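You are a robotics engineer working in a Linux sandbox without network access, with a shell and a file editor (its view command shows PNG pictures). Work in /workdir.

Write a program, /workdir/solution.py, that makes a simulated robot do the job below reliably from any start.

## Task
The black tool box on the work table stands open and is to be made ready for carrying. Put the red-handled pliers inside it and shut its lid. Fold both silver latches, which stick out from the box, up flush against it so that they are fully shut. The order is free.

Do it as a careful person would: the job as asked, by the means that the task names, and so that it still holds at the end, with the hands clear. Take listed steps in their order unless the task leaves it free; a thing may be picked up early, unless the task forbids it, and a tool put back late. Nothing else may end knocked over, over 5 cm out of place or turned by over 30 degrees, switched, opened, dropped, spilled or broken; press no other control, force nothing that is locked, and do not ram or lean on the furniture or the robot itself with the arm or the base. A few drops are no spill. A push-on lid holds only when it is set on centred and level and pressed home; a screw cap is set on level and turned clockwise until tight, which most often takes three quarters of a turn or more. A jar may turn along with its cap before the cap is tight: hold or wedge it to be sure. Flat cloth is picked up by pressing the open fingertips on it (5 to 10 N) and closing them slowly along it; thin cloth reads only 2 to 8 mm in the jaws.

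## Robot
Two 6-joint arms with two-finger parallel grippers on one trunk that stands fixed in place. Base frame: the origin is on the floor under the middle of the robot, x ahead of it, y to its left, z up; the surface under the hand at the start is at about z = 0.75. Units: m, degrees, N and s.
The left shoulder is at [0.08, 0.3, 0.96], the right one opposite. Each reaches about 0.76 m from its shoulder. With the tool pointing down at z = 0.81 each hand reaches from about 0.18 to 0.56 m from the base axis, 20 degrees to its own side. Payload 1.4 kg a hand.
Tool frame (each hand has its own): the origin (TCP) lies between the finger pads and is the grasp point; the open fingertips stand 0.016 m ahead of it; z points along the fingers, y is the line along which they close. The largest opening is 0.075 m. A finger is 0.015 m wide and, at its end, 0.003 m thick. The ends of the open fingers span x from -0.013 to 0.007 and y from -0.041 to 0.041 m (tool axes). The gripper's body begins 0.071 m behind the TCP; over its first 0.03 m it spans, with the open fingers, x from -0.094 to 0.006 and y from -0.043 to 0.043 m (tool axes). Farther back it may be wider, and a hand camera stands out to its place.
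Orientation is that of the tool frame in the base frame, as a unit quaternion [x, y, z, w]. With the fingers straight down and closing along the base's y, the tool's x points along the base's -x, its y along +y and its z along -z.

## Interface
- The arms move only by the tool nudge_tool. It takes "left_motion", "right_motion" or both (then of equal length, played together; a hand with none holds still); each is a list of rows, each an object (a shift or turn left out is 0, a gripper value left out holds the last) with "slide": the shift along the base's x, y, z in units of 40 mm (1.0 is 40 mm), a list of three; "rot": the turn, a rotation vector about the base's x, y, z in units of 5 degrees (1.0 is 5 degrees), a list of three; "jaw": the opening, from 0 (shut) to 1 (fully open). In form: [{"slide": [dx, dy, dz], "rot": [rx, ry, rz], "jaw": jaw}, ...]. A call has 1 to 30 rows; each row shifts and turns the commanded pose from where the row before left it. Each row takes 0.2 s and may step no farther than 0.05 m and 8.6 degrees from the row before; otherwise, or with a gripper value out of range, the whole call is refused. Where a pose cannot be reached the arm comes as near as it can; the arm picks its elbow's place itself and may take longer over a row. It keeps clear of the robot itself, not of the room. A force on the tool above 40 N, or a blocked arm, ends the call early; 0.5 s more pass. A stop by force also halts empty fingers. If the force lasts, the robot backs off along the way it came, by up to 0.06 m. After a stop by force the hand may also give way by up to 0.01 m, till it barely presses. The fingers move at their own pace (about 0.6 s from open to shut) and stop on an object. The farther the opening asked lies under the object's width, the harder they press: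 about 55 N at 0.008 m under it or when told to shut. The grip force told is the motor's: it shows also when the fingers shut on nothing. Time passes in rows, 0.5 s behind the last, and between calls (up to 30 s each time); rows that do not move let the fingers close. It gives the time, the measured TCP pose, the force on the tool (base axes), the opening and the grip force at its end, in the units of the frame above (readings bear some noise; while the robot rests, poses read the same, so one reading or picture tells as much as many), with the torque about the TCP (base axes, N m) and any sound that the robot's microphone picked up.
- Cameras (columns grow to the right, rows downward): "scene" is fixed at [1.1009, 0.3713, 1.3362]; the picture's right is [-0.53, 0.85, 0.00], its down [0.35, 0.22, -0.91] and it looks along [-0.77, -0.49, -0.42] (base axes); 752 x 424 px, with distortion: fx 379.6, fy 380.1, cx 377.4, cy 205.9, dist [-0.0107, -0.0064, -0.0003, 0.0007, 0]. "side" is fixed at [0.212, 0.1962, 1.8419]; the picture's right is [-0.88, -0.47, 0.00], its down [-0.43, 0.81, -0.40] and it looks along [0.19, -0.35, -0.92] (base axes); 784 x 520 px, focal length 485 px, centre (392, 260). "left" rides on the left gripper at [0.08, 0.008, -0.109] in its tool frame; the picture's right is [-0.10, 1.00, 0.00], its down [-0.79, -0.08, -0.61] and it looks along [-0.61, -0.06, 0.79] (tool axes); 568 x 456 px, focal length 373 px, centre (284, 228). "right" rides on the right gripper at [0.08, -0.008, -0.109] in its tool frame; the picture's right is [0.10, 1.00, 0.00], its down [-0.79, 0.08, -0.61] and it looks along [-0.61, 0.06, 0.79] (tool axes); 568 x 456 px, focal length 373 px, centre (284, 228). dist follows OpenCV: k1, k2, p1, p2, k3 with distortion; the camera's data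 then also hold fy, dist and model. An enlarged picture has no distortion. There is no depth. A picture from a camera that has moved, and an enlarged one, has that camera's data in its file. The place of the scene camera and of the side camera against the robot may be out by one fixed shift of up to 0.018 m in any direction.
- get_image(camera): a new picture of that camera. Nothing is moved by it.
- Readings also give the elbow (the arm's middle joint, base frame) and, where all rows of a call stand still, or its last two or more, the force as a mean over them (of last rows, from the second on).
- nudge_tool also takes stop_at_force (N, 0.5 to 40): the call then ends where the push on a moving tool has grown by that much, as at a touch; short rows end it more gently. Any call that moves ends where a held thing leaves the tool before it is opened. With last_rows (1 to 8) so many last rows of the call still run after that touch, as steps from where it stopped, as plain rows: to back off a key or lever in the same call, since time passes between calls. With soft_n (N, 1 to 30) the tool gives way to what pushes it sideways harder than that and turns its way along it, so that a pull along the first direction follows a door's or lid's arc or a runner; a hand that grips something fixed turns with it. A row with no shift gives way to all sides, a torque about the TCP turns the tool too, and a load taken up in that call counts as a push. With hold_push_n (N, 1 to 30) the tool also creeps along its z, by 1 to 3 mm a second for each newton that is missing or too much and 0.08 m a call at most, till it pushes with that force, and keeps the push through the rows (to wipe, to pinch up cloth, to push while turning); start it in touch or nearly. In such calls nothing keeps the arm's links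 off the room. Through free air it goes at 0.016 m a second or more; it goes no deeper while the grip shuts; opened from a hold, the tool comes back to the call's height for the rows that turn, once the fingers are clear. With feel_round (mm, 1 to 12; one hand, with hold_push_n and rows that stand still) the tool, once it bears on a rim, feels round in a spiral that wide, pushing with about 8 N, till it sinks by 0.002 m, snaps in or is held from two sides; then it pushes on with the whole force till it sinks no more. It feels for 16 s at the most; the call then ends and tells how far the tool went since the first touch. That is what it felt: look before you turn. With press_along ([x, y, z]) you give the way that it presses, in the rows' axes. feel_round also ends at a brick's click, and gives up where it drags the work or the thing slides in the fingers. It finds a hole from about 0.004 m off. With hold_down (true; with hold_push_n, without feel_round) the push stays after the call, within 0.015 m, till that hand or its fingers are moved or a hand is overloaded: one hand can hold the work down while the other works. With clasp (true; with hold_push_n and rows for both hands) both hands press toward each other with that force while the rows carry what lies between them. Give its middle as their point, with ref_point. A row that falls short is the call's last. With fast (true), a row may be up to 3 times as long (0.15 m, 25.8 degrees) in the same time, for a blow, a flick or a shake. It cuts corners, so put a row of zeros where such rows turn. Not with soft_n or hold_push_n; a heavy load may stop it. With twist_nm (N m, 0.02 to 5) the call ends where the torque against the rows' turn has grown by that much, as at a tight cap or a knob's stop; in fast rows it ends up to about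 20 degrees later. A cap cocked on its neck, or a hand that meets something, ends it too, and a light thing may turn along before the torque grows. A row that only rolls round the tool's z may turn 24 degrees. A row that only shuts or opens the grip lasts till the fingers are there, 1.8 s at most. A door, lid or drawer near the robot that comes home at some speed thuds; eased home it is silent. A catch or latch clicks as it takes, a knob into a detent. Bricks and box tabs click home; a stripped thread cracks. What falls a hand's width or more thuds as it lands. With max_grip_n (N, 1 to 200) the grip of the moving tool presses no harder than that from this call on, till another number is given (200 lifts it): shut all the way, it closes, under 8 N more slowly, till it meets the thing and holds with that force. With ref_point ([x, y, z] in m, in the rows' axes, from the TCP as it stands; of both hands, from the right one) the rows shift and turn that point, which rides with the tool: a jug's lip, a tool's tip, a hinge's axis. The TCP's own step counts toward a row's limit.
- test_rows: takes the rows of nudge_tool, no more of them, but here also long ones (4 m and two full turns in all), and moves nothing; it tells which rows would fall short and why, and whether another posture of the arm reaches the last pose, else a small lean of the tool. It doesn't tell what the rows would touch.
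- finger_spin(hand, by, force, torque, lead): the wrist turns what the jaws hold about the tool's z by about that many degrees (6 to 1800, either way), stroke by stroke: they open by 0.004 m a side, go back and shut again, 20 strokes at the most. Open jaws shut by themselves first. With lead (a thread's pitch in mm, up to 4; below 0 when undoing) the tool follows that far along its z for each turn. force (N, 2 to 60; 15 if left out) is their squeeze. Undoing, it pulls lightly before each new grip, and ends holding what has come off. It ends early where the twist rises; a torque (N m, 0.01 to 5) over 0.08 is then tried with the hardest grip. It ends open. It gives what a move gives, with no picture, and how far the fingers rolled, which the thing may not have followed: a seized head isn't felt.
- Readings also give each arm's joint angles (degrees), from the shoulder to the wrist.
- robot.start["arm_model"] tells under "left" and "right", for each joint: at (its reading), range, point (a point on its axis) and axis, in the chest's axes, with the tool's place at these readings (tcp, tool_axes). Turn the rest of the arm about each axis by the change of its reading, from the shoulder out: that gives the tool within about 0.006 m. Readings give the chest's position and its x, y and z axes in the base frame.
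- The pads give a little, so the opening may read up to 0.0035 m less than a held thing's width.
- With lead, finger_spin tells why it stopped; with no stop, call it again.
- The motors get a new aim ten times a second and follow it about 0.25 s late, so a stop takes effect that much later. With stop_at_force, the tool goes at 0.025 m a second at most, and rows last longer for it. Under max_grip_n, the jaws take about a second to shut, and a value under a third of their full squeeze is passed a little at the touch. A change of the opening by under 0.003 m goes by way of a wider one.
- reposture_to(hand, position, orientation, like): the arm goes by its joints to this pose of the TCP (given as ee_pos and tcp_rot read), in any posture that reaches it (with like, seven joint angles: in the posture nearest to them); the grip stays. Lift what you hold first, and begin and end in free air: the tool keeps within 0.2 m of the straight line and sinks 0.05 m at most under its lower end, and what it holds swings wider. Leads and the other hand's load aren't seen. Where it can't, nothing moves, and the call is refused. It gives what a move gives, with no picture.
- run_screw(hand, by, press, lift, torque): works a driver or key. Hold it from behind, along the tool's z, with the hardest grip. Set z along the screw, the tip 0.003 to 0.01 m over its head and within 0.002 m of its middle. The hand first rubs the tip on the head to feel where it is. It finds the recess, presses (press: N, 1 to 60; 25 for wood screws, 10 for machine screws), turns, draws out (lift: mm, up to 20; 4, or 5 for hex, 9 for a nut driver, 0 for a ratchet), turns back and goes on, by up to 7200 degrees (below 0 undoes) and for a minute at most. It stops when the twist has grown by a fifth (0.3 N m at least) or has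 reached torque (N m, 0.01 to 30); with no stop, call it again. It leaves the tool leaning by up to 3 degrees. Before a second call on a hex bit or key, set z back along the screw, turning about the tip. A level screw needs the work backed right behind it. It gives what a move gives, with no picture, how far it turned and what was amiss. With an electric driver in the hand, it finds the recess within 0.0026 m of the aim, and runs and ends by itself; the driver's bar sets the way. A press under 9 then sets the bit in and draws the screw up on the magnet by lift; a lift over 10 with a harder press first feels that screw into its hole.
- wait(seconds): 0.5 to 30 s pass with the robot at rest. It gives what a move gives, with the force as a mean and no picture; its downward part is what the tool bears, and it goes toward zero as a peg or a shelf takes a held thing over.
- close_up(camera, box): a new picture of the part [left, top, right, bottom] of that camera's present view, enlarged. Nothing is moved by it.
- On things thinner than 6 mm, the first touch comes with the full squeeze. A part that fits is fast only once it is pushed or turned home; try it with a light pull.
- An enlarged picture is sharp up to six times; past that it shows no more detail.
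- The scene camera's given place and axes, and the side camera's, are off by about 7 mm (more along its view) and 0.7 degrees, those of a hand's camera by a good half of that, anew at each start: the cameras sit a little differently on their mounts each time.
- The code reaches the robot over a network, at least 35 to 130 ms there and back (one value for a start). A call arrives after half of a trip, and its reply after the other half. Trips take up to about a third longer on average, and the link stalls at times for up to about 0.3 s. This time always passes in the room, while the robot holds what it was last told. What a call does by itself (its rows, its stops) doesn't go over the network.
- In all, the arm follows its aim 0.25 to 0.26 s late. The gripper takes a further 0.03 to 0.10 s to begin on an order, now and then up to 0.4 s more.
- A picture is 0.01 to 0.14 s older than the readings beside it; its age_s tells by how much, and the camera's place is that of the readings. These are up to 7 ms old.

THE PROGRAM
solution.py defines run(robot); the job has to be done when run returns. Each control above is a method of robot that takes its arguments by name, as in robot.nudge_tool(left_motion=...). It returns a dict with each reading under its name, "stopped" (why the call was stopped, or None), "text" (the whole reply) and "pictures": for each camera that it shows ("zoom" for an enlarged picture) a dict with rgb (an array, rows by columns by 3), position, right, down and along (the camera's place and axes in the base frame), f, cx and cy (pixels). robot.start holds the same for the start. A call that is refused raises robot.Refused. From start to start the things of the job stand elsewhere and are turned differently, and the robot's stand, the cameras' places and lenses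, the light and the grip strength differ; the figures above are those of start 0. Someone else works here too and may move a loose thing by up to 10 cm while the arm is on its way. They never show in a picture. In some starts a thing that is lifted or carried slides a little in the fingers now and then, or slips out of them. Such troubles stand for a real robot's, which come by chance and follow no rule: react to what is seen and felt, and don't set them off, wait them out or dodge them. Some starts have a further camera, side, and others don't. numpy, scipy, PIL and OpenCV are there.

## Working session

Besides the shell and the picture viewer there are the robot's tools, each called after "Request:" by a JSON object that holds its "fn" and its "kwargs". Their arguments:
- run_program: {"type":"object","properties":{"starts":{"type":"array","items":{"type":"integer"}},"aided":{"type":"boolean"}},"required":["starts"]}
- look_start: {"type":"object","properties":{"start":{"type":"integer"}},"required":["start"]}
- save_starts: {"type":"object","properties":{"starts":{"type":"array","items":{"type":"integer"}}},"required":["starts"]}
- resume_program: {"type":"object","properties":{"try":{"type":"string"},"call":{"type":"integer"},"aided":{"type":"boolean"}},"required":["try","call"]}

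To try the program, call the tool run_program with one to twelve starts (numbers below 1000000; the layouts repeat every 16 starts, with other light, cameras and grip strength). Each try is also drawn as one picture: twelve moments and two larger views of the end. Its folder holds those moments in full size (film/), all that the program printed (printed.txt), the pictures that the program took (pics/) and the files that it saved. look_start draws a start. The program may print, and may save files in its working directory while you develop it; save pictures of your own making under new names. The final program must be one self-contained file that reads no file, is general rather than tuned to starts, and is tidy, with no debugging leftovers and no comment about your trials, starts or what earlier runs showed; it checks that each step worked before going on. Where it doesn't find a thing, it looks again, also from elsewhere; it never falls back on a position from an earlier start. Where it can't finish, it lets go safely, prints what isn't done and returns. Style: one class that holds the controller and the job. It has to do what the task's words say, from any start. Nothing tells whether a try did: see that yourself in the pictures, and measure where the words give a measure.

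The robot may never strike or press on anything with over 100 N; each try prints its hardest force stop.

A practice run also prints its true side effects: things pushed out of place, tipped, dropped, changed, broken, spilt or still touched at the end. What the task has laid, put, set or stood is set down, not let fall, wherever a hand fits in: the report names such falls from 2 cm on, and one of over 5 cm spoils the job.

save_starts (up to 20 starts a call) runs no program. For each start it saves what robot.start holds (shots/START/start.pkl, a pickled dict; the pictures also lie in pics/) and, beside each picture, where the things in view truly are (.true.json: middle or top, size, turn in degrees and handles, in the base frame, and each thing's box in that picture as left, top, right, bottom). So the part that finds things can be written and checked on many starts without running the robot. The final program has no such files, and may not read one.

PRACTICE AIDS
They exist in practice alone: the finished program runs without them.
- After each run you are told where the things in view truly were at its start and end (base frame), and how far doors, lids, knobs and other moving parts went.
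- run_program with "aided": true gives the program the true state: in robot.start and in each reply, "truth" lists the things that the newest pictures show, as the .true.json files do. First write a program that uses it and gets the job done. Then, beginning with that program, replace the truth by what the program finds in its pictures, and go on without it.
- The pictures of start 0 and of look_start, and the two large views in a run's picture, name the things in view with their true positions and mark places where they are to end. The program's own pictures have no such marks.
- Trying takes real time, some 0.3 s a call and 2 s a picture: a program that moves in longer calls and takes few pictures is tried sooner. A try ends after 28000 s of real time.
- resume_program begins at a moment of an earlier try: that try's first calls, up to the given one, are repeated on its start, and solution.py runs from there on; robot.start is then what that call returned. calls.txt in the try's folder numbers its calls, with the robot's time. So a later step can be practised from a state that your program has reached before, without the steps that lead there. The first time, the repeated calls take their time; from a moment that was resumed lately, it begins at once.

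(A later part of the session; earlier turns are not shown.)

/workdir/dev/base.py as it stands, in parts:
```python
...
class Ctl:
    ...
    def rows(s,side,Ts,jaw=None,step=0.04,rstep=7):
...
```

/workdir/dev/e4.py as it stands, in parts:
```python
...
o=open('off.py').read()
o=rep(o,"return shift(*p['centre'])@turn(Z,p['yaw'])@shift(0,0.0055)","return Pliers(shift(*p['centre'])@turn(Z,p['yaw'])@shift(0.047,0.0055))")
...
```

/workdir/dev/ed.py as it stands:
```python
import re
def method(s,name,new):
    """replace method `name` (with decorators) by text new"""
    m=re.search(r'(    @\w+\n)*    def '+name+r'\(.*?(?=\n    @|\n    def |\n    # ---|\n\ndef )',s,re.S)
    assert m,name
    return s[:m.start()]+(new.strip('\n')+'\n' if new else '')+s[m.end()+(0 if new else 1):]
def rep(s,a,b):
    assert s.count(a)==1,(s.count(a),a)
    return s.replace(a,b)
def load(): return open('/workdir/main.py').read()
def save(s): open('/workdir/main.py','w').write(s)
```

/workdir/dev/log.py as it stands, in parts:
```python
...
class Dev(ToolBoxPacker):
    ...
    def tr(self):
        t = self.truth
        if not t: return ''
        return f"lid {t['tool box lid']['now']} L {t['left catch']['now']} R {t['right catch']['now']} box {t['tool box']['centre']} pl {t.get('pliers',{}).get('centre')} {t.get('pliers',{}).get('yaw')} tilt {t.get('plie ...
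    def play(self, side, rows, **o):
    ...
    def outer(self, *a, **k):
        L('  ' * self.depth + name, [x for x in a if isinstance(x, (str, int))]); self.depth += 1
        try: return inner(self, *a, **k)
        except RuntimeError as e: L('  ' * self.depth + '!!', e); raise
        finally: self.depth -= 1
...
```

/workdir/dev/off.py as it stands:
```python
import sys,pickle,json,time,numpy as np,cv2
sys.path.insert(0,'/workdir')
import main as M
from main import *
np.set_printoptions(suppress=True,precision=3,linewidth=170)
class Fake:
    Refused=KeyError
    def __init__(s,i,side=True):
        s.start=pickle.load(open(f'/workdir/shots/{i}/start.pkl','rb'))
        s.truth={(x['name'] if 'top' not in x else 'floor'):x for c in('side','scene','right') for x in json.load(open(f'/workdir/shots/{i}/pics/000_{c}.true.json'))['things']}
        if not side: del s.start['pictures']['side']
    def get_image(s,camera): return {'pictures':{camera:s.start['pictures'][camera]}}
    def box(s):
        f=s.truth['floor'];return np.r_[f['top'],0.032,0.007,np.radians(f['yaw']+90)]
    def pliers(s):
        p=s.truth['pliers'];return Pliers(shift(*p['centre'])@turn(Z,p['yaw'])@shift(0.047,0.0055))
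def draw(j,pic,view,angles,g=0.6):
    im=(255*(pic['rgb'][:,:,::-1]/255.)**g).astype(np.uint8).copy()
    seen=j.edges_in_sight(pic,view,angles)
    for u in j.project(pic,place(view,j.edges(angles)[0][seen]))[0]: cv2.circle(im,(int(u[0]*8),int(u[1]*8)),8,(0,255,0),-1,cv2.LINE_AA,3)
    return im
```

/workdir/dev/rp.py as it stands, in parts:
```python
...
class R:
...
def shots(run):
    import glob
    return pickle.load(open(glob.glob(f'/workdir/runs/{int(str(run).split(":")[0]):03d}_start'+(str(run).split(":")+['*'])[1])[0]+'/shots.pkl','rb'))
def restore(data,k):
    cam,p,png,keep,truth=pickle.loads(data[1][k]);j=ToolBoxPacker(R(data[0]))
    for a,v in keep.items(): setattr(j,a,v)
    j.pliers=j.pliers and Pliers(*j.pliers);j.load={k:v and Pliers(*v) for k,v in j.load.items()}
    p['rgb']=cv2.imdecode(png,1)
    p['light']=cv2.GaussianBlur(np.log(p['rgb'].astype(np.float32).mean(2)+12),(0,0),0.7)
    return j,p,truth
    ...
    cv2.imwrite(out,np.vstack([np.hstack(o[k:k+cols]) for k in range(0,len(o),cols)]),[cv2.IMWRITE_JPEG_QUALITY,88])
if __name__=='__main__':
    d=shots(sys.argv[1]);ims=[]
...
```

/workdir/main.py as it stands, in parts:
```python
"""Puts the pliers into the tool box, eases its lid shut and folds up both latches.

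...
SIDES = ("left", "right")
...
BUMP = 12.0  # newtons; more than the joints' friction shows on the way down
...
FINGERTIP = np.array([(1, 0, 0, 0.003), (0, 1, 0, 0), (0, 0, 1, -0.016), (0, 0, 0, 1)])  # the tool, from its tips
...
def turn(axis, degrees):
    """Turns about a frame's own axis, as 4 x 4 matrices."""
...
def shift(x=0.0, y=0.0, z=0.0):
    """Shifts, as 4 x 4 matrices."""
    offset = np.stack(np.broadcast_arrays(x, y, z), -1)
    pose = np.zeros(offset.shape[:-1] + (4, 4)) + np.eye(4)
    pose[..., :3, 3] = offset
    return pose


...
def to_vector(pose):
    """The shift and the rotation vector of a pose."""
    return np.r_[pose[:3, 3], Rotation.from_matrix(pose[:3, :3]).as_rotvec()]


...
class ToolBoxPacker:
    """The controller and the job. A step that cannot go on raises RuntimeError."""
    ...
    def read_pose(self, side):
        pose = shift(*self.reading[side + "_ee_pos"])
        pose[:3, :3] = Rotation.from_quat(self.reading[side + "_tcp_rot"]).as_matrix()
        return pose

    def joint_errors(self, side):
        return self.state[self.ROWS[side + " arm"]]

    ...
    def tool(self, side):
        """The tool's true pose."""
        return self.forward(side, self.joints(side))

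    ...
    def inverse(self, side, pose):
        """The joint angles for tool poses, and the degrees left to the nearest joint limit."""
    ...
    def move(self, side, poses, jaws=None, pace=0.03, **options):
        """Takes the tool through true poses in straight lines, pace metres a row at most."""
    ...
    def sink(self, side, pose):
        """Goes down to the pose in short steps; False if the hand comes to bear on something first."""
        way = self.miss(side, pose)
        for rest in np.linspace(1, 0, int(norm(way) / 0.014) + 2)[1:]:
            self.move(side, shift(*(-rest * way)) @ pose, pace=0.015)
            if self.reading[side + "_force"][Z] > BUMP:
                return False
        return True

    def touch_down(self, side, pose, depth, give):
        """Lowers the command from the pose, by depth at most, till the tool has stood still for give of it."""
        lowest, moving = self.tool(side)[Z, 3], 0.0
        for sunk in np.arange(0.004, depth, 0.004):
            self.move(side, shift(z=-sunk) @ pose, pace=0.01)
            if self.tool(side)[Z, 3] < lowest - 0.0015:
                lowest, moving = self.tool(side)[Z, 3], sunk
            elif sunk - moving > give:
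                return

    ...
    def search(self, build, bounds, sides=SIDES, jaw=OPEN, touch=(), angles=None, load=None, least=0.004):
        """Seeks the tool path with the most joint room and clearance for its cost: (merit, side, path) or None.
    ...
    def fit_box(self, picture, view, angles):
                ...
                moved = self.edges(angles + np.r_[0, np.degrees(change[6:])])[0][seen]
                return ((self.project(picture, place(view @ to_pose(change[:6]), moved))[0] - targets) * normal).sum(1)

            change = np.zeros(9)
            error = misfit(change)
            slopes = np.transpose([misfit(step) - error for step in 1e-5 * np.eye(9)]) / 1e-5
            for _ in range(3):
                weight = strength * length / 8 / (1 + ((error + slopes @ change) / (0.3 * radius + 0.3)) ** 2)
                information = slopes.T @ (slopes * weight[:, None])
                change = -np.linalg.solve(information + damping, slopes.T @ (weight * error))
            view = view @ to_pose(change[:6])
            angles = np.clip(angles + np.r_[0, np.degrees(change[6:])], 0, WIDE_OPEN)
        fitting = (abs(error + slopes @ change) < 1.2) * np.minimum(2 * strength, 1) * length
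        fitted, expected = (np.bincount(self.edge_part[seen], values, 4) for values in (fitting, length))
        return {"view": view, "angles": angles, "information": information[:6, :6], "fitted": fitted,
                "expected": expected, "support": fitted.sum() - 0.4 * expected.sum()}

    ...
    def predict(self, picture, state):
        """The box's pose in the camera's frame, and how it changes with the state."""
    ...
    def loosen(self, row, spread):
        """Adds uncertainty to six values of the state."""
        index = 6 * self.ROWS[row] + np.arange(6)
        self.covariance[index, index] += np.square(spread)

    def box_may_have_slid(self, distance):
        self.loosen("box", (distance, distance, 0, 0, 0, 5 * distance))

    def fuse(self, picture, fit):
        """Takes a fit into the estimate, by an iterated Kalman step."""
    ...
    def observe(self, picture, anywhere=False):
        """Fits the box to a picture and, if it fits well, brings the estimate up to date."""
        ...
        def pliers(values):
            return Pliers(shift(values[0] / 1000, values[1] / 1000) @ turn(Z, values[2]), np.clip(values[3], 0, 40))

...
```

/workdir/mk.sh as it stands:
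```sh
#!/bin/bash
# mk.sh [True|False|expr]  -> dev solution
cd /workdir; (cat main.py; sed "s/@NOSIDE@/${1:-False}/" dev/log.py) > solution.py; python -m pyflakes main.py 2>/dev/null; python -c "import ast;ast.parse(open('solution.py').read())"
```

```bash
cd /workdir; cat > dev/t19.py <<'E'
import re,glob,sys
for f in sorted(glob.glob('/workdir/runs/01[2-9]_*/log.txt')):
    L=open(f).read().split('\n')
    tb=[float(x) for x in re.search(r'\| lid.* box \[([^\]]*)\]',' '.join(L[:4])).group(1).split(',')]
    out=[]
    for l in L:
        m=re.search(r'observe (\w+) \w+ q .* box \[([^\]]*)\] \[([^\]]*)\] ?(\[.*\])?',l)
        if 'shut_lid' in l: break
        if m:
            b=[float(x) for x in m.group(2).split()]
            out.append((m.group(1),round((b[0]-tb[0])*1000),round((b[1]-tb[1])*1000),round(b[2]*1000),m.group(4)))
    h=[o for o in out if o[4]]
    fx=[o for o in out[:2] if not o[4]]
    print(f[14:26],fx[-1][1:4] if fx else None,'->',h[0] if h else None, h[-1][:4] if h else None)
E
python dev/t19.py
```

```text
012_start12/ (5, -6, 761) -> ('right', 5, 4, 759, '[-0.7 -0.4 -0.6 -0.3 -0.8 -0.7]') ('left', 5, 4, 757)
012_start3/l (6, -1, 770) -> ('right', 2, 6, 765, '[-0.2 -0.  -0.5  0.6 -1.1 -0.8]') ('right', -3, 1, 767)
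012_start5/l (3, 5, 769) -> ('right', 4, -1, 767, '[ 0.4 -0.1 -0.6 -0.9 -1.  -0.8]') ('left', -1, 10, 760)
012_start8/l (-4, -3, 765) -> ('right', 6, 10, 765, '[-0.8 -0.7  0.1  0.7 -2.3  3.1]') ('left', -4, 14, 760)
013_start102 (-7, 11, 771) -> ('right', 3, 3, 763, '[ 0.7 -0.6 -0.8 -0.5  1.  -4.3]') ('left', 21, 10, 757)
013_start104 (-11, -2, 762) -> ('right', 7, 9, 760, '[-0.3 -0.7 -0.2  0.5 -2.1  4.3]') ('left', 2, 14, 763)
013_start105 (-11, -4, 771) -> ('right', 6, -4, 761, '[ 0.  -0.8 -0.9  0.2  1.3  0.7]') ('right', 5, -2, 761)
013_start106 (5, -10, 771) -> ('right', -1, -2, 764, '[-0.6  0.  -0.3  0.7 -0.3  5.6]') ('left', -3, -1, 761)
013_start107 (10, 12, 769) -> ('right', -4, -5, 766, '[ 0.5  0.4  0.7  1.5 -1.4  1.2]') ('left', -13, -6, 762)
013_start109 (4, 15, 776) -> ('left', 7, 13, 763, '[ 0.3 -0.6 -0.7  0.7 -1.3 -0.8]') ('left', 9, 7, 762)
014_start102 (-7, 11, 771) -> ('right', 3, 2, 761, '[ 0.7 -0.6 -0.8 -0.3  1.2 -4.1]') ('left', 13, -1, 761)
014_start105 (-11, -4, 771) -> ('right', 8, -4, 760, '[ 0.  -0.8 -0.9  0.3  1.4  0.8]') ('left', 5, 3, 759)
015_start102 (-7, 10, 771) -> ('right', 5, 2, 764, '[ 0.7 -0.5 -0.7 -0.3  0.9 -4.1]') ('left', 8, -1, 765)
015_start108 (12, -2, 769) -> ('right', 8, 9, 760, '[-0.4 -0.5 -0.6  0.  -1.1  0.2]') ('left', 14, 4, 758)
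015_start110 (-10, 8, 759) -> ('right', -4, 0, 766, '[ 0.3 -0.   0.4 -0.3 -0.3 -0.4]') ('right', -3, 2, 765)
015_start111 (2, 6, 761) -> ('right', -5, -1, 759, '[0.3 0.5 0.7 1.5 0.2 0.6]') ('left', -14, 3, 754)Traceback (most recent call last):
  File "/workdir/dev/t19.py", line 4, in <module>
    tb=[float(x) for x in re.search(r'\| lid.* box \[([^\]]*)\]',' '.join(L[:4])).group(1).split(',')]
                          ^^^^^^^^^^^^^^^^^^^^^^^^^^^^^^^^^^^^^^^^^^^^^^^^^^^^^^^^^^^^^
AttributeError: 'NoneType' object has no attribute 'group'
```

```bash
cd /workdir; sed -i "s/01\[2-9\]_/019_/" dev/t19.py; python dev/t19.py; cd dev; python rp.py 19:210 2 4 5 11 18; sed -n 36,46p ../runs/019_start210/log.txt | cut -c1-200
```

```text
019_start208 (2, 8, 765) -> ('left', -8, 1, 758, '[ 0.2  0.8  0.4  1.5  0.8 -0.8]') ('right', -5, 1, 758)
019_start209 (4, 4, 769) -> ('right', 6, 0, 764, '[ 0.1 -0.4 -1.  -0.7  1.   1.9]') ('left', 1, 4, 760)
019_start210 (-5, 3, 772) -> ('right', -23, 6, 761, '[ 0.   2.1  1.1  6.  -1.2 -1.3]') ('right', -33, -1, 770)
019_start211 (8, -4, 769) -> ('right', 3, 0, 760, '[ 0.1  0.1 -0.8  1.1 -0.5 -0.8]') ('right', 0, -5, 758)
019_start212 (5, 19, 767) -> ('right', -5, 12, 763, '[ 0.8  0.4 -0.3  0.2 -1.1 -0.5]') ('left', 2, 4, 760)
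019_start213 (9, 5, 767) -> ('left', 4, 5, 762, '[ 0.4  0.3  0.2  1.1 -0.3  0.2]') ('left', 0, 1, 762)
019_start214 (18, -3, 767) -> ('right', 12, -5, 767, '[ 0.2 -0.  -0.4 -0.8  1.1 -5.5]') ('left', 9, -6, 766)
019_start215 (3, 4, 768) -> ('right', 15, 2, 773, '[ 0.5 -1.1 -0.7 -2.5  0.  -0.8]') ('left', 3, 2, 767)
      travel ['right']
        r t53.8 n21 tip [ 0.075 -0.27   0.242] err [-4. -1. -3.] [0.1 0.9 0.1] trim [0. 0. 0.] F [-1.7, -1.7, -0.8] T [0.05, 0.1, -0.01] w 0.075   | lid 105.0 L 100.0 R 100.0 box [0.621, 0.069, 0.82] 
      picture #4 right
      observe right False q 0.70 n [1245. 1023.    2.   12.] ang [  0.  105.  100.   93.8] box [0.598 0.075 0.761] [  2.1  -0.  -45.4] [ 0.   2.1  1.1  6.  -1.2 -1.3]
    inspect_pliers ['right']
      travel ['right']
        r t57.7 n9 tip [-0.017 -0.377  0.155] err [2. 0. 5.] [ 0.8 -0.8  0.3] trim [0. 0. 0.] F [-1.7, -1.8, 1.3] T [0.03, -0.06, 0.09] w 0.075   | lid 105.0 L 100.0 R 100.0 box [0.621, 0.069, 0.82] p
      picture #5 right
      observe right False q 0.72 n [806.   0.  41. 133.] ang [  0.  105.  100.   99.2] box [0.596 0.074 0.762] [  2.    0.1 -45.3] [-0.9  2.2  1.   6.  -2.  -1.5]
      spot right score 0.94 shown 0.83 at [ 0.315 -0.141  0.76 ] -129.9 spread 0 raised 0.000
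      travel ['right']
```

View /workdir/v/a.jpg

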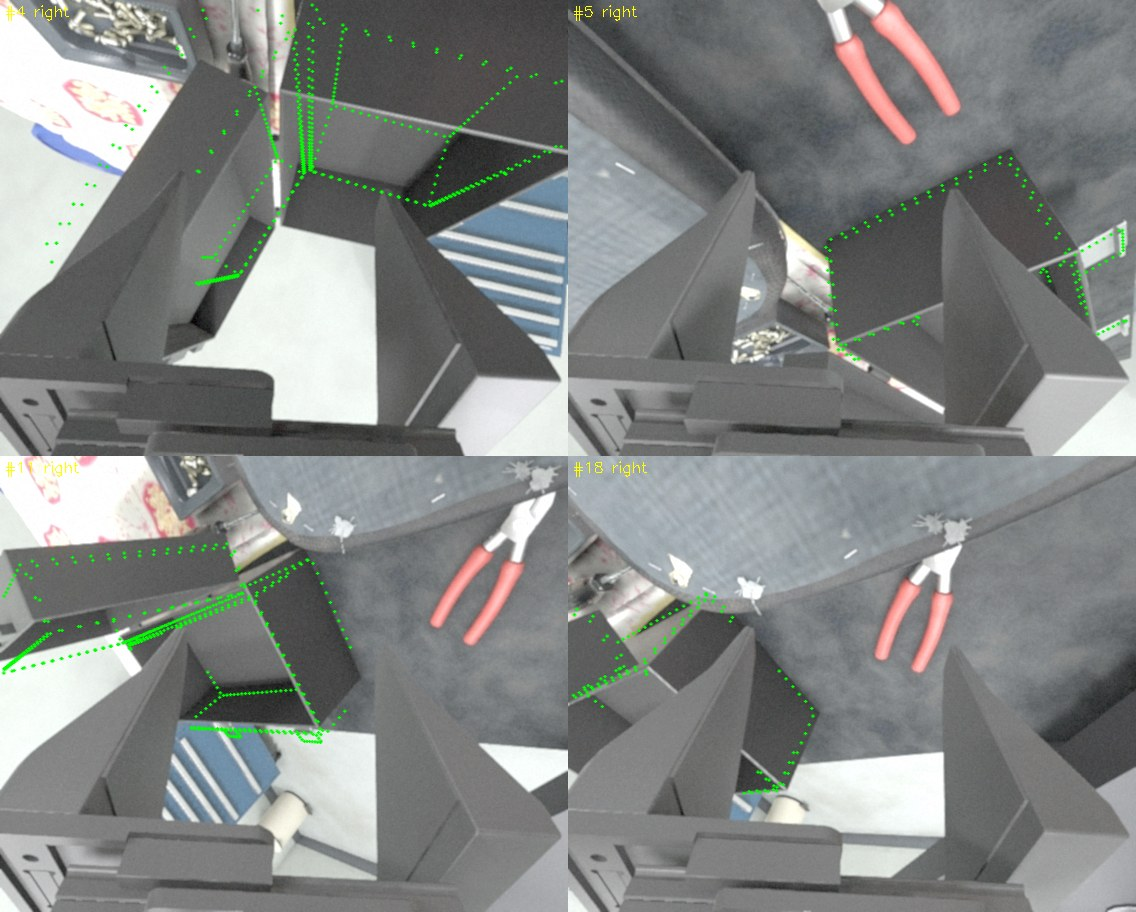

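```bash
cd /workdir/dev; export OMP_NUM_THREADS=1 OPENBLAS_NUM_THREADS=1; cat > t20.py <<'E'
import sys,pickle,glob
from rp import *
np.set_printoptions(suppress=True,precision=1,linewidth=200)
out={}
for run in sys.argv[1:]:
    d=shots(run);rows=[]
    for k in range(len(d[1])):
        j,p,t=restore(d,k)
        if not j.box_found: continue
        f=j.observe(p)
        if f is None: continue
        rows.append(dict(k=k,name=p['name'],given=p['given'],joints=p.get('joints'),fit=f,truth=t,load=j.load.get(p['name']) is not None,read=j.read_pose(p['name']) if p['name'] in SIDES else None))
        if len(rows)>45: break
    pickle.dump(rows,open(f'/workdir/dev/fits_{run.replace(":","_")}.pkl','wb'))
    print(run,len(rows))
print(t['tool box'],t.get('floor'))
E
(python t20.py 19:210 19:215 19:214 19:208 15:102 15:108 15:111 > /tmp/a.txt &  python t20.py 19:213 19:209 19:211 19:212 13:106 13:107 13:104 >/tmp/b.txt; wait); cat /tmp/a.txt /tmp/b.txt
```

```text
19:210 30
19:215 20
19:214 21
19:208 28
15:102 17
15:108 17
15:111 17
{'name': 'tool box', 'centre': [0.62, 0.0, 0.819], 'size': [0.4, 0.223, 0.127], 'yaw': -135.0, 'tilt': 2, 'foot_top_z': [0.75, 0.889]} {'name': 'tool box', 'top': [0.622, -0.001, 0.76], 'size': [0.38, 0.188], 'yaw': -135.0}
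19:213 31
19:209 20
19:211 21
19:212 20
13:106 17
13:107 19
13:104 16
{'name': 'tool box', 'centre': [0.657, 0.036, 0.819], 'size': [0.4, 0.223, 0.127], 'yaw': -135.0, 'tilt': 2, 'foot_top_z': [0.75, 0.889]} {'name': 'tool box', 'top': [0.659, 0.035, 0.76], 'size': [0.38, 0.188], 'yaw': -135.0}
```

```bash
cd /workdir/dev; export OMP_NUM_THREADS=1 OPENBLAS_NUM_THREADS=1; cat > t21.py <<'E'
import sys,pickle,glob
from rp import *
from scipy.optimize import least_squares
np.set_printoptions(suppress=True,precision=1,linewidth=200)
for run in sys.argv[1:]:
    d=shots(run);j=ToolBoxPacker(R(d[0]));rows=pickle.load(open(f'fits_{run.replace(":","_")}.pkl','rb'))
    t=rows[0]['truth'];top=np.array(t['floor']['top']);c0=np.array(t['tool box']['centre'])
    print(run,top,t['tool box']['tilt'])
    for side in SIDES:
        for r in rows:
            if r['name']!=side or r['fit']['expected'].sum()<1400 or r['load']: continue
            tb=r['truth']['tool box']
            box=shift(*(top+np.array(tb['centre'])-c0))@shift(z=0.002)@turn(Z,tb['yaw']+90)@turn(X,1.8 if tb['tilt']>1 else 0)
            cam=box@inv(r['fit']['view']);tool=cam@inv(j.lens_mounts[side]);read=r['read']
            q=j.inverse(side,read)[0];dq=np.degrees(j.inverse(side,tool)[0]-q)
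            rv=np.degrees(to_vector(tool@inv(read))[3:])
            print(' ',side[0],r['k'],'q',np.degrees(q).round(),'dp',(tool-read)[:3,3]*1000,'rot',rv,'tool',rv@read[:3,:3],'dq',dq)
E
python t21.py 19:210 19:215 19:214 19:208 15:111
```

```text
19:210 [0.6 0.1 0.8] 2
  r 4 q [ 15.  -4. 115.  17.  -9. -24.] dp [  6.1  -7.7 -32.9] rot [-2.8  9.3  2.1] tool [-5.3  8.4  0. ] dq [-2.   8.4 -6.8  8.7 -2.7 -3.1]
  r 11 q [ -3. -29. 112.  51. -13. -94.] dp [  8.4   5.8 -37.6] rot [1.3 9.6 3. ] tool [-9.5 -3.4  0.8] dq [-0.5  7.7 -1.8  4.4 -2.9 -2.2]
  r 17 q [-11. -27. 121.  37. -26. -84.] dp [  8.5  13.5 -34.3] rot [1.7 9.1 2.4] tool [-9.1 -0.9  2.8] dq [ 2.5  7.8 -2.8  4.2 -0.1  0.3]
  r 23 q [ -3. -16. 110.  42. -26. -76.] dp [  4.3   8.8 -31.9] rot [1.  9.2 2.4] tool [-9.1  0.1  2.9] dq [ 0.8  7.7 -4.   5.9 -1.5 -1. ]
  r 29 q [-10. -34. 114.  43. -25. -74.] dp [ 13.2  13.2 -37.9] rot [1.5 9.2 2.5] tool [-9.3  0.6  2.5] dq [ 2.9  7.3 -1.2  3.   0.2  0.4]
  r 35 q [  5. -29. 113.  48. -14. -82.] dp [  5.4   4.4 -34.6] rot [-0.5  9.5  2.6] tool [-9.8 -0.7  0.8] dq [-0.5  7.3 -2.2  5.  -2.2 -2.2]
  r 41 q [  1. -17. 111.  27. -19. -77.] dp [ 11.7   5.1 -40.8] rot [-0.4  9.6  2.5] tool [-9.7  0.1  1.8] dq [-0.1  7.9 -4.2  6.5 -2.  -1.7]
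  r 47 q [ -1. -24. 125.  27. -24. -88.] dp [  7.6   7.8 -41.8] rot [0.7 9.2 2.3] tool [-8.9 -1.7  2.8] dq [ 0.5  8.3 -2.3  3.6 -1.7 -0.9]
  r 53 q [ -4. -21. 105.  49. -25. -73.] dp [  5.3   8.2 -32.4] rot [0.8 9.  2.3] tool [-8.9  0.8  2.7] dq [ 0.9  6.9 -2.7  5.3 -1.2 -0.9]
19:215 [0.6 0.1 0.8] 2
  l 19 q [ 14. -14. 120.  49.  34.  47.] dp [ 7.  -9.4 11.1] rot [ 1.6 -1.4 -1.4] tool [-0.7  0.1  2.5] dq [-3.1 -0.3 -2.1 -0.  -1.9 -1.2]
  l 23 q [-54. -13. 121.  51. -25. -33.] dp [-0.2 -3.2  6.1] rot [ 2.8  1.2 -1.4] tool [-1.2  1.6  2.7] dq [-0.9  2.8 -3.9  3.7 -0.5  0.8]
  r 4 q [ 29.  -3. 108.  43.  -7.   1.] dp [-5.9  9.1  4.5] rot [ 1.7 -4.3  0.4] tool [ 0.2 -4.5 -1.2] dq [ 2.4 -4.   4.4 -5.1  1.7  1.3]
  r 12 q [ -6.  -0. 142. -12. -55.  26.] dp [-11.1   5.3   8.9] rot [-1.2 -5.4  0.4] tool [-1.1 -2.3 -4.9] dq [ 1.  -5.3  4.6 -4.7  0.9 -0.2]
  r 15 q [ 22. -19. 120.  53. -17.  52.] dp [-6.6  6.5  4.1] rot [ 3.2 -4.3  0.4] tool [-4.8 -2.  -1.3] dq [ 1.3 -5.2  4.5 -5.  -0.7  1.5]
19:214 [0.6 0.1 0.8] 2
  l 12 q [-4. 27. 82. 24. 10.  9.] dp [-2.5  1.5 14.4] rot [-2.6 -3.  -0.9] tool [ 1.8 -3.6 -0.6] dq [ 1.1 -3.   3.3 -3.5  3.1 -0.5]
  r 4 q [ 60.  18.  72.  55.  47. -82.] dp [-4.7 13.7  6. ] rot [-3.7 -0.8  2.4] tool [ 0.6  0.6 -4.4] dq [ 1.8  2.  -3.2  1.9  1.7 -2.9]
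  r 15 q [  6.  43.  70.  38. -55. -48.] dp [3.2 2.3 6.8] rot [-1.3 -5.9  2. ] tool [ 1.2 -0.2 -6.2] dq [ 0.6 -2.1  2.3 -2.8  0.9 -3.9]
  r 18 q [59.  5. 80. 72. 26. 20.] dp [ 6.2  6.  11.1] rot [-1.3 -0.8  3.9] tool [-0.7 -1.  -4. ] dq [-0.1  1.9 -4.4  1.2 -0.4 -4.6]
  r 21 q [ 71.  19. 123.  -7.  76. -51.] dp [4.4 5.3 6.9] rot [-3.2  0.3  0.5] tool [ 0.1  0.1 -3.2] dq [-0.3  0.6 -1.6 -0.1 -0.1 -4.4]
  r 22 q [ 50.  -3. 116.  29.  17.  22.] dp [ 2.4  3.3 10.7] rot [-1.7 -1.5  3.6] tool [-0.8 -0.7 -4.2] dq [ 0.3  0.1 -2.2  1.1 -0.3 -4.2]
  r 26 q [ 37.  -7.  94.  58. -10.  31.] dp [8.2 1.6 9.4] rot [-0.6 -2.9  3.7] tool [-0.9 -0.8 -4.5] dq [-0.4  1.5 -3.3  0.7 -0.6 -4.6]
19:208 [ 0.6 -0.   0.8] 2
  l 4 q [-11.  16.  65.  70.  29.  61.] dp [ 7.9  0.7 -5.3] rot [-0.7  3.6  0.1] tool [ 2.9  0.3 -2.3] dq [ 0.9  5.5 -7.3  5.3  1.5  0.1]
  l 24 q [ -0.  -6. 108.  55.  35.  48.] dp [ 12.9 -13.2   1.1] rot [-0.2  3.3  0.4] tool [ 1.9  1.6 -2.3] dq [-2.5  5.1 -5.5  1.8 -0.7 -3.4]
  l 28 q [-54. -17. 103.  63.  -1. -39.] dp [10.6  6.3 -4.1] rot [3.7 2.8 0.4] tool [-3.   3.6 -0.3] dq [ 3.   4.3 -3.7  4.1  1.2  2.3]
  l 32 q [-37. -22.  98.  68.   5.  -3.] dp [ 6.6 -5.7 -2.2] rot [2.8 3.  1. ] tool [-1.1  4.  -0.9] dq [-0.7  5.2 -4.4  3.2 -1.2 -1.2]
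  r 12 q [ 19.  16.  68.  53.  17. -67.] dp [-0.6 -0.9  1.4] rot [-0.2  0.6 -2.1] tool [-0.4  1.8  1.3] dq [ 0.4  1.6 -2.9  2.6  1.7  1.9]
  r 13 q [-12.   8. 144. -28. -68.  43.] dp [ 9.5  5.9 -5.3] rot [ 0.5  2.9 -1.7] tool [ 1.3 -0.8  3. ] dq [ 1.6  2.1 -0.7 -2.7  2.8  4.5]
  r 16 q [32.  1. 80. 63. -8. 64.] dp [  4.8 -15.   -5.9] rot [ 0.1  1.2 -2.1] tool [ 0.9 -0.3  2.3] dq [-2.7 -0.9  2.  -0.2 -1.  -0.1]
  r 20 q [ 41. -10. 103.  63.   4.  61.] dp [  4.7 -13.9  -3.4] rot [-0.4  0.3 -1.7] tool [ 0.9 -0.4  1.4] dq [-2.7 -1.   1.4 -0.1 -0.3 -1.1]
15:111 [ 0.6 -0.   0.8] 2
  l 10 q [-14.  17.  75.  65.  27. -62.] dp [ 3.9 -1.4  2.1] rot [0.  4.9 3.1] tool [-2.5  1.2 -5.1] dq [ 0.1  3.3 -5.3  5.1  0.  -3.6]
  l 15 q [-23.  -4. 155. -40.  32. -67.] dp [ 9.3 -6.6 -2.7] rot [1.2 5.7 0.9] tool [-4.   1.2 -4.2] dq [-0.7  1.6 -4.9  8.  -1.  -2. ]
  l 16 q [ 4. -6. 90. 72. 23. 33.] dp [-4.3 -7.3  6.5] rot [-0.1  4.2  3. ] tool [ 0.3  3.1 -4.1] dq [-2.   2.5 -4.7  4.6 -2.1 -4.9]
  l 19 q [ -2.   3. 110.  49.  29.  34.] dp [-2.9 -4.9  0.3] rot [-0.   3.7  3.5] tool [ 0.2  1.8 -4.8] dq [-0.9  1.2 -1.6  1.7 -1.1 -4.9]
  r 4 q [  9.   3.  98.  41. -18. -76.] dp [ -2.2  -7.1 -10. ] rot [-1.2  3.6 -0.4] tool [-3.3  1.6  1.1] dq [-0.8  2.2 -2.2  4.   0.3 -0.7]
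  r 13 q [ 17.  18.  63.  78. -18.  28.] dp [  0.1 -12.1  -1.9] rot [-1.   4.9  0.2] tool [1.7 4.4 1.5] dq [-2.   4.9 -7.1  7.8 -1.  -2.1]
```

```bash
cd /workdir/dev; export OMP_NUM_THREADS=1 OPENBLAS_NUM_THREADS=1; cat > t22.py <<'E'
from rp import *
import re,glob
np.set_printoptions(suppress=True,precision=3,linewidth=200)
for run in ['19:210','19:215','19:214','19:208','15:111','19:213','19:209','19:211','19:212']:
    d=shots(run)
    L=open(glob.glob(f'/workdir/runs/0{run[:2]}_start{run[3:]}/log.txt')[0]).read().split('\n')
    ks=[]
    for i,l in enumerate(L):
        if l.strip().startswith('touch_down') and 'let_go' not in L[i-1]:
            for m in L[i+1:i+14]:
                if 'picture #' in m: ks.append(int(re.search(r'#(\d+)',m).group(1)));break
    if run=='19:210': ks=[7]
    for k in ks[:1]:
        j,p,t=restore(d,k);s=p['name']
        print(run,k,s,'read tip',(j.read_pose(s)@inv(FINGERTIP))[:3,3],'est tip',(j.tool(s)@inv(FINGERTIP))[:3,3],'est table',round(j.table,3),'pliers true',t['pliers']['centre'],'est',j.pliers.middle,'dq',np.degrees(j.joint_errors(s)).round(1))
E
python t22.py
```

```text
19:210 7 right read tip [ 0.349 -0.133  0.837] est tip [ 0.316 -0.149  0.81 ] est table 0.751 pliers true [0.334, -0.155, 0.758] est [ 0.313 -0.149  0.76 ] dq [-0.9  2.2  1.   6.  -2.  -1.5]
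19:215 7 right read tip [ 0.234 -0.222  0.755] est tip [ 0.252 -0.213  0.756] est table 0.762 pliers true [0.224, -0.21, 0.758] est [ 0.25  -0.215  0.771] dq [ 0.5 -1.1 -0.7 -2.5  0.  -0.8]
19:214 7 right read tip [ 0.469 -0.291  0.749] est tip [ 0.48  -0.29   0.752] est table 0.757 pliers true [0.473, -0.273, 0.758] est [ 0.477 -0.29   0.766] dq [ 0.2 -0.  -0.4 -0.8  1.1 -5.5]
19:208 7 left read tip [ 0.26  -0.143  0.763] est tip [ 0.252 -0.133  0.754] est table 0.748 pliers true [0.251, -0.132, 0.758] est [ 0.24  -0.143  0.757] dq [ 0.2  0.8  0.4  1.5  0.8 -0.8]
15:111 7 right read tip [ 0.293 -0.086  0.76 ] est tip [ 0.275 -0.1    0.753] est table 0.747 pliers true [0.293, -0.112, 0.758] est [ 0.274 -0.1    0.756] dq [-0.1 -0.1  1.4  2.9  0.6  0.2]
19:213 7 left read tip [ 0.285 -0.163  0.758] est tip [ 0.286 -0.155  0.754] est table 0.75 pliers true [0.298, -0.154, 0.758] est [ 0.284 -0.152  0.759] dq [ 0.4  0.3  0.2  1.1 -0.3  0.2]
19:209 7 right read tip [ 0.259 -0.133  0.751] est tip [ 0.269 -0.127  0.756] est table 0.754 pliers true [0.251, -0.137, 0.758] est [ 0.266 -0.13   0.763] dq [ 0.1 -0.4 -1.  -0.7  1.   1.9]
19:211 7 right read tip [ 0.31  -0.256  0.75 ] est tip [ 0.311 -0.254  0.752] est table 0.751 pliers true [0.309, -0.246, 0.758] est [ 0.311 -0.255  0.76 ] dq [ 0.1  0.1 -0.8  1.1 -0.5 -0.8]
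19:212 7 right read tip [ 0.293 -0.128  0.75 ] est tip [ 0.289 -0.122  0.749] est table 0.751 pliers true [0.287, -0.126, 0.758] est [ 0.286 -0.125  0.76 ] dq [ 0.8  0.4 -0.3  0.2 -1.1 -0.5]
```

```bash
cd /workdir/dev; export OMP_NUM_THREADS=1 OPENBLAS_NUM_THREADS=1; cat > t23.py <<'E'
import sys,pickle,glob
from rp import *
np.set_printoptions(suppress=True,precision=1,linewidth=200)
runs=[f[5:-4].replace('_',':') for f in sorted(glob.glob('fits_*.pkl'))]
D={r:(shots(r)[0],pickle.load(open(f'fits_{r.replace(":","_")}.pkl','rb'))) for r in runs}
def ev(sig=(1,1,1.5,2,2,4),modes=(),walk=(0.1,0.2),verbose=False):
    first,later,fr,nll=[],[],[],0
    for r,(start,rows) in D.items():
        j=ToolBoxPacker(R(start));C=np.diag(np.radians(sig)**2)
        for m in modes: m=np.radians(m);C=C+np.outer(m,m)
        for a in(1,2): j.covariance[6*a:6*a+6,6*a:6*a+6]=C
        seen=set();pb=None;t=rows[0]['truth']
        j.state[0]=[*t['floor']['top'],0,0,np.radians(t['tool box']['yaw']+90)];j.state[0,2]=0.76;j.box_found=True
        pl=105
        for w in rows[:26]:
            p=dict(name=w['name'],given=w['given'],joints=w['joints']);n=p['name'];tb=w['truth']
            key=(tb['tool box lid']['now']>50,tb['left catch']['now']>50,tb['right catch']['now']>50)
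            if pb is not None and key!=pb: j.box_may_have_slid(0.0035)
            pb=key
            if n in SIDES:
                mv=norm(p['joints']-j.last_look[n]);j.loosen(n+' arm',np.radians(np.full(6,walk[0]+walk[1]*np.sqrt(mv))));j.last_look[n]=p['joints']
                view,sl=j.predict(p,j.state);M=j.lens_mounts[n]
                e=((inv(view)@inv(M))[:3,3]-(inv(w['fit']['view'])@inv(M))[:3,3])*1000
                noise=inv(w['fit']['information']/6+np.eye(6))+np.diag([0.001]*3+[0.002]*3)**2
                S=sl@j.covariance@sl.T+noise;s=to_vector(inv(view)@w['fit']['view']);m2=s@np.linalg.solve(S,s)
                nll+=min(m2,30)+np.linalg.slogdet(S)[1]
                if w['fit']['expected'].sum()>1200:
                    (later if n in seen else first).append(norm(e))
                    if verbose: print(r,n,w['k'],e,round(m2))
                seen.add(n)
            j.fuse(p,w['fit'])
            if n in SIDES: fr.append(norm((j.state[0,:2]-tb['tool box']['centre'][:2]))*1000)
    f=lambda a:f'{np.sqrt(np.mean(np.square(a))):.1f}/{np.percentile(a,90):.1f}/{np.max(a):.1f}'
    print(sig,modes,walk,'first',f(first),'later',f(later),'frame',f(fr),'nll',round(nll),flush=True)
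    return nll
if __name__=='__main__':
    ev()
    for s in (2,3.5): ev(modes=[(0,s,-s,s,0,0)])
    ev(sig=(1,1.5,1.5,1.5,1.5,3),modes=[(0,3,-3,3,0,0)])
    ev(sig=(1,1,1,1,1,3),modes=[(0,3,-3,3,0,0)])
    ev(sig=(1,3,3,3,2,4))
    ev(sig=(1,1.5,1.5,1.5,1.5,3),modes=[(0,3,-3,3,0,0),(1.5,0,0,0,1.5,0)])
    ev(sig=(1,1.5,1.5,1.5,1.5,3),modes=[(0,3,-3,3,0,0)],walk=(0.1,0.4))
    ev(sig=(1,1.5,1.5,1.5,1.5,3),modes=[(0,3,-3,3,0,0)],walk=(0.05,0.1))
E
time python t23.py
```

```text
(1, 1, 1.5, 2, 2, 4) () (0.1, 0.2) first 17.0/25.4/29.4 later 7.8/12.2/19.2 frame 13.0/16.2/34.3 nll -7238
(1, 1, 1.5, 2, 2, 4) [(0, 2, -2, 2, 0, 0)] (0.1, 0.2) first 16.4/25.4/29.4 later 8.4/13.6/23.0 frame 11.4/14.6/32.2 nll -7244
(1, 1, 1.5, 2, 2, 4) [(0, 3.5, -3.5, 3.5, 0, 0)] (0.1, 0.2) first 16.3/25.4/29.4 later 8.8/14.4/25.8 frame 11.0/14.3/31.5 nll -7227
(1, 1.5, 1.5, 1.5, 1.5, 3) [(0, 3, -3, 3, 0, 0)] (0.1, 0.2) first 16.3/25.4/29.4 later 8.8/13.8/24.5 frame 10.7/14.0/30.6 nll -7234
(1, 1, 1, 1, 1, 3) [(0, 3, -3, 3, 0, 0)] (0.1, 0.2) first 16.3/25.4/29.4 later 8.7/12.9/22.4 frame 9.7/13.4/27.3 nll -7229
(1, 3, 3, 3, 2, 4) () (0.1, 0.2) first 16.7/25.4/29.4 later 8.7/13.2/22.5 frame 12.4/15.7/34.4 nll -7201
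(1, 1.5, 1.5, 1.5, 1.5, 3) [(0, 3, -3, 3, 0, 0), (1.5, 0, 0, 0, 1.5, 0)] (0.1, 0.2) first 16.3/25.4/29.4 later 8.8/14.1/24.4 frame 10.6/14.6/30.1 nll -7227
(1, 1.5, 1.5, 1.5, 1.5, 3) [(0, 3, -3, 3, 0, 0)] (0.1, 0.4) first 16.4/25.4/29.4 later 9.1/13.6/24.9 frame 9.9/14.0/29.0 nll -7114
(1, 1.5, 1.5, 1.5, 1.5, 3) [(0, 3, -3, 3, 0, 0)] (0.05, 0.1) first 16.4/25.4/29.4 later 8.8/12.4/23.5 frame 11.7/16.1/32.2 nll -7188
real	1m31.527s
user	1m30.206s
sys	0m0.115s
```

```bash
cd /workdir; cat > dev/e17.py <<'E'
from ed import *
s=load()
s=rep(s,'''        """Lowers the command from the pose, by depth at most, till the tool has stood still for give of it."""''',
'''        """Lowers the command from the pose, by depth at most, till the tool bears hard or has stood still for give of it."""''')
s=rep(s,'''            self.move(side, shift(z=-sunk) @ pose, pace=0.01)
            if self.tool(side)[Z, 3] < lowest - 0.0015:
''','''            if self.reading[side + "_force"][Z] > BUMP:
                return
            self.move(side, shift(z=-sunk) @ pose, pace=0.01)
            if self.tool(side)[Z, 3] < lowest - 0.0015:
''')
save(s)
E
cd dev; python e17.py; cd ..; ./mk.sh False; grep -n -A12 "def touch_down" main.py
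```

```text
447:    def touch_down(self, side, pose, depth, give):
448-        """Lowers the command from the pose, by depth at most, till the tool bears hard or has stood still for give of it."""
449-        lowest, moving = self.tool(side)[Z, 3], 0.0
450-        for sunk in np.arange(0.004, depth, 0.004):
451-            if self.reading[side + "_force"][Z] > BUMP:
452-                return
453-            self.move(side, shift(z=-sunk) @ pose, pace=0.01)
454-            if self.tool(side)[Z, 3] < lowest - 0.0015:
455-                lowest, moving = self.tool(side)[Z, 3], sunk
456-            elif sunk - moving > give:
457-                return
458-
459-    def travel(self, side, pose, jaw=None, pace=0.04):
```

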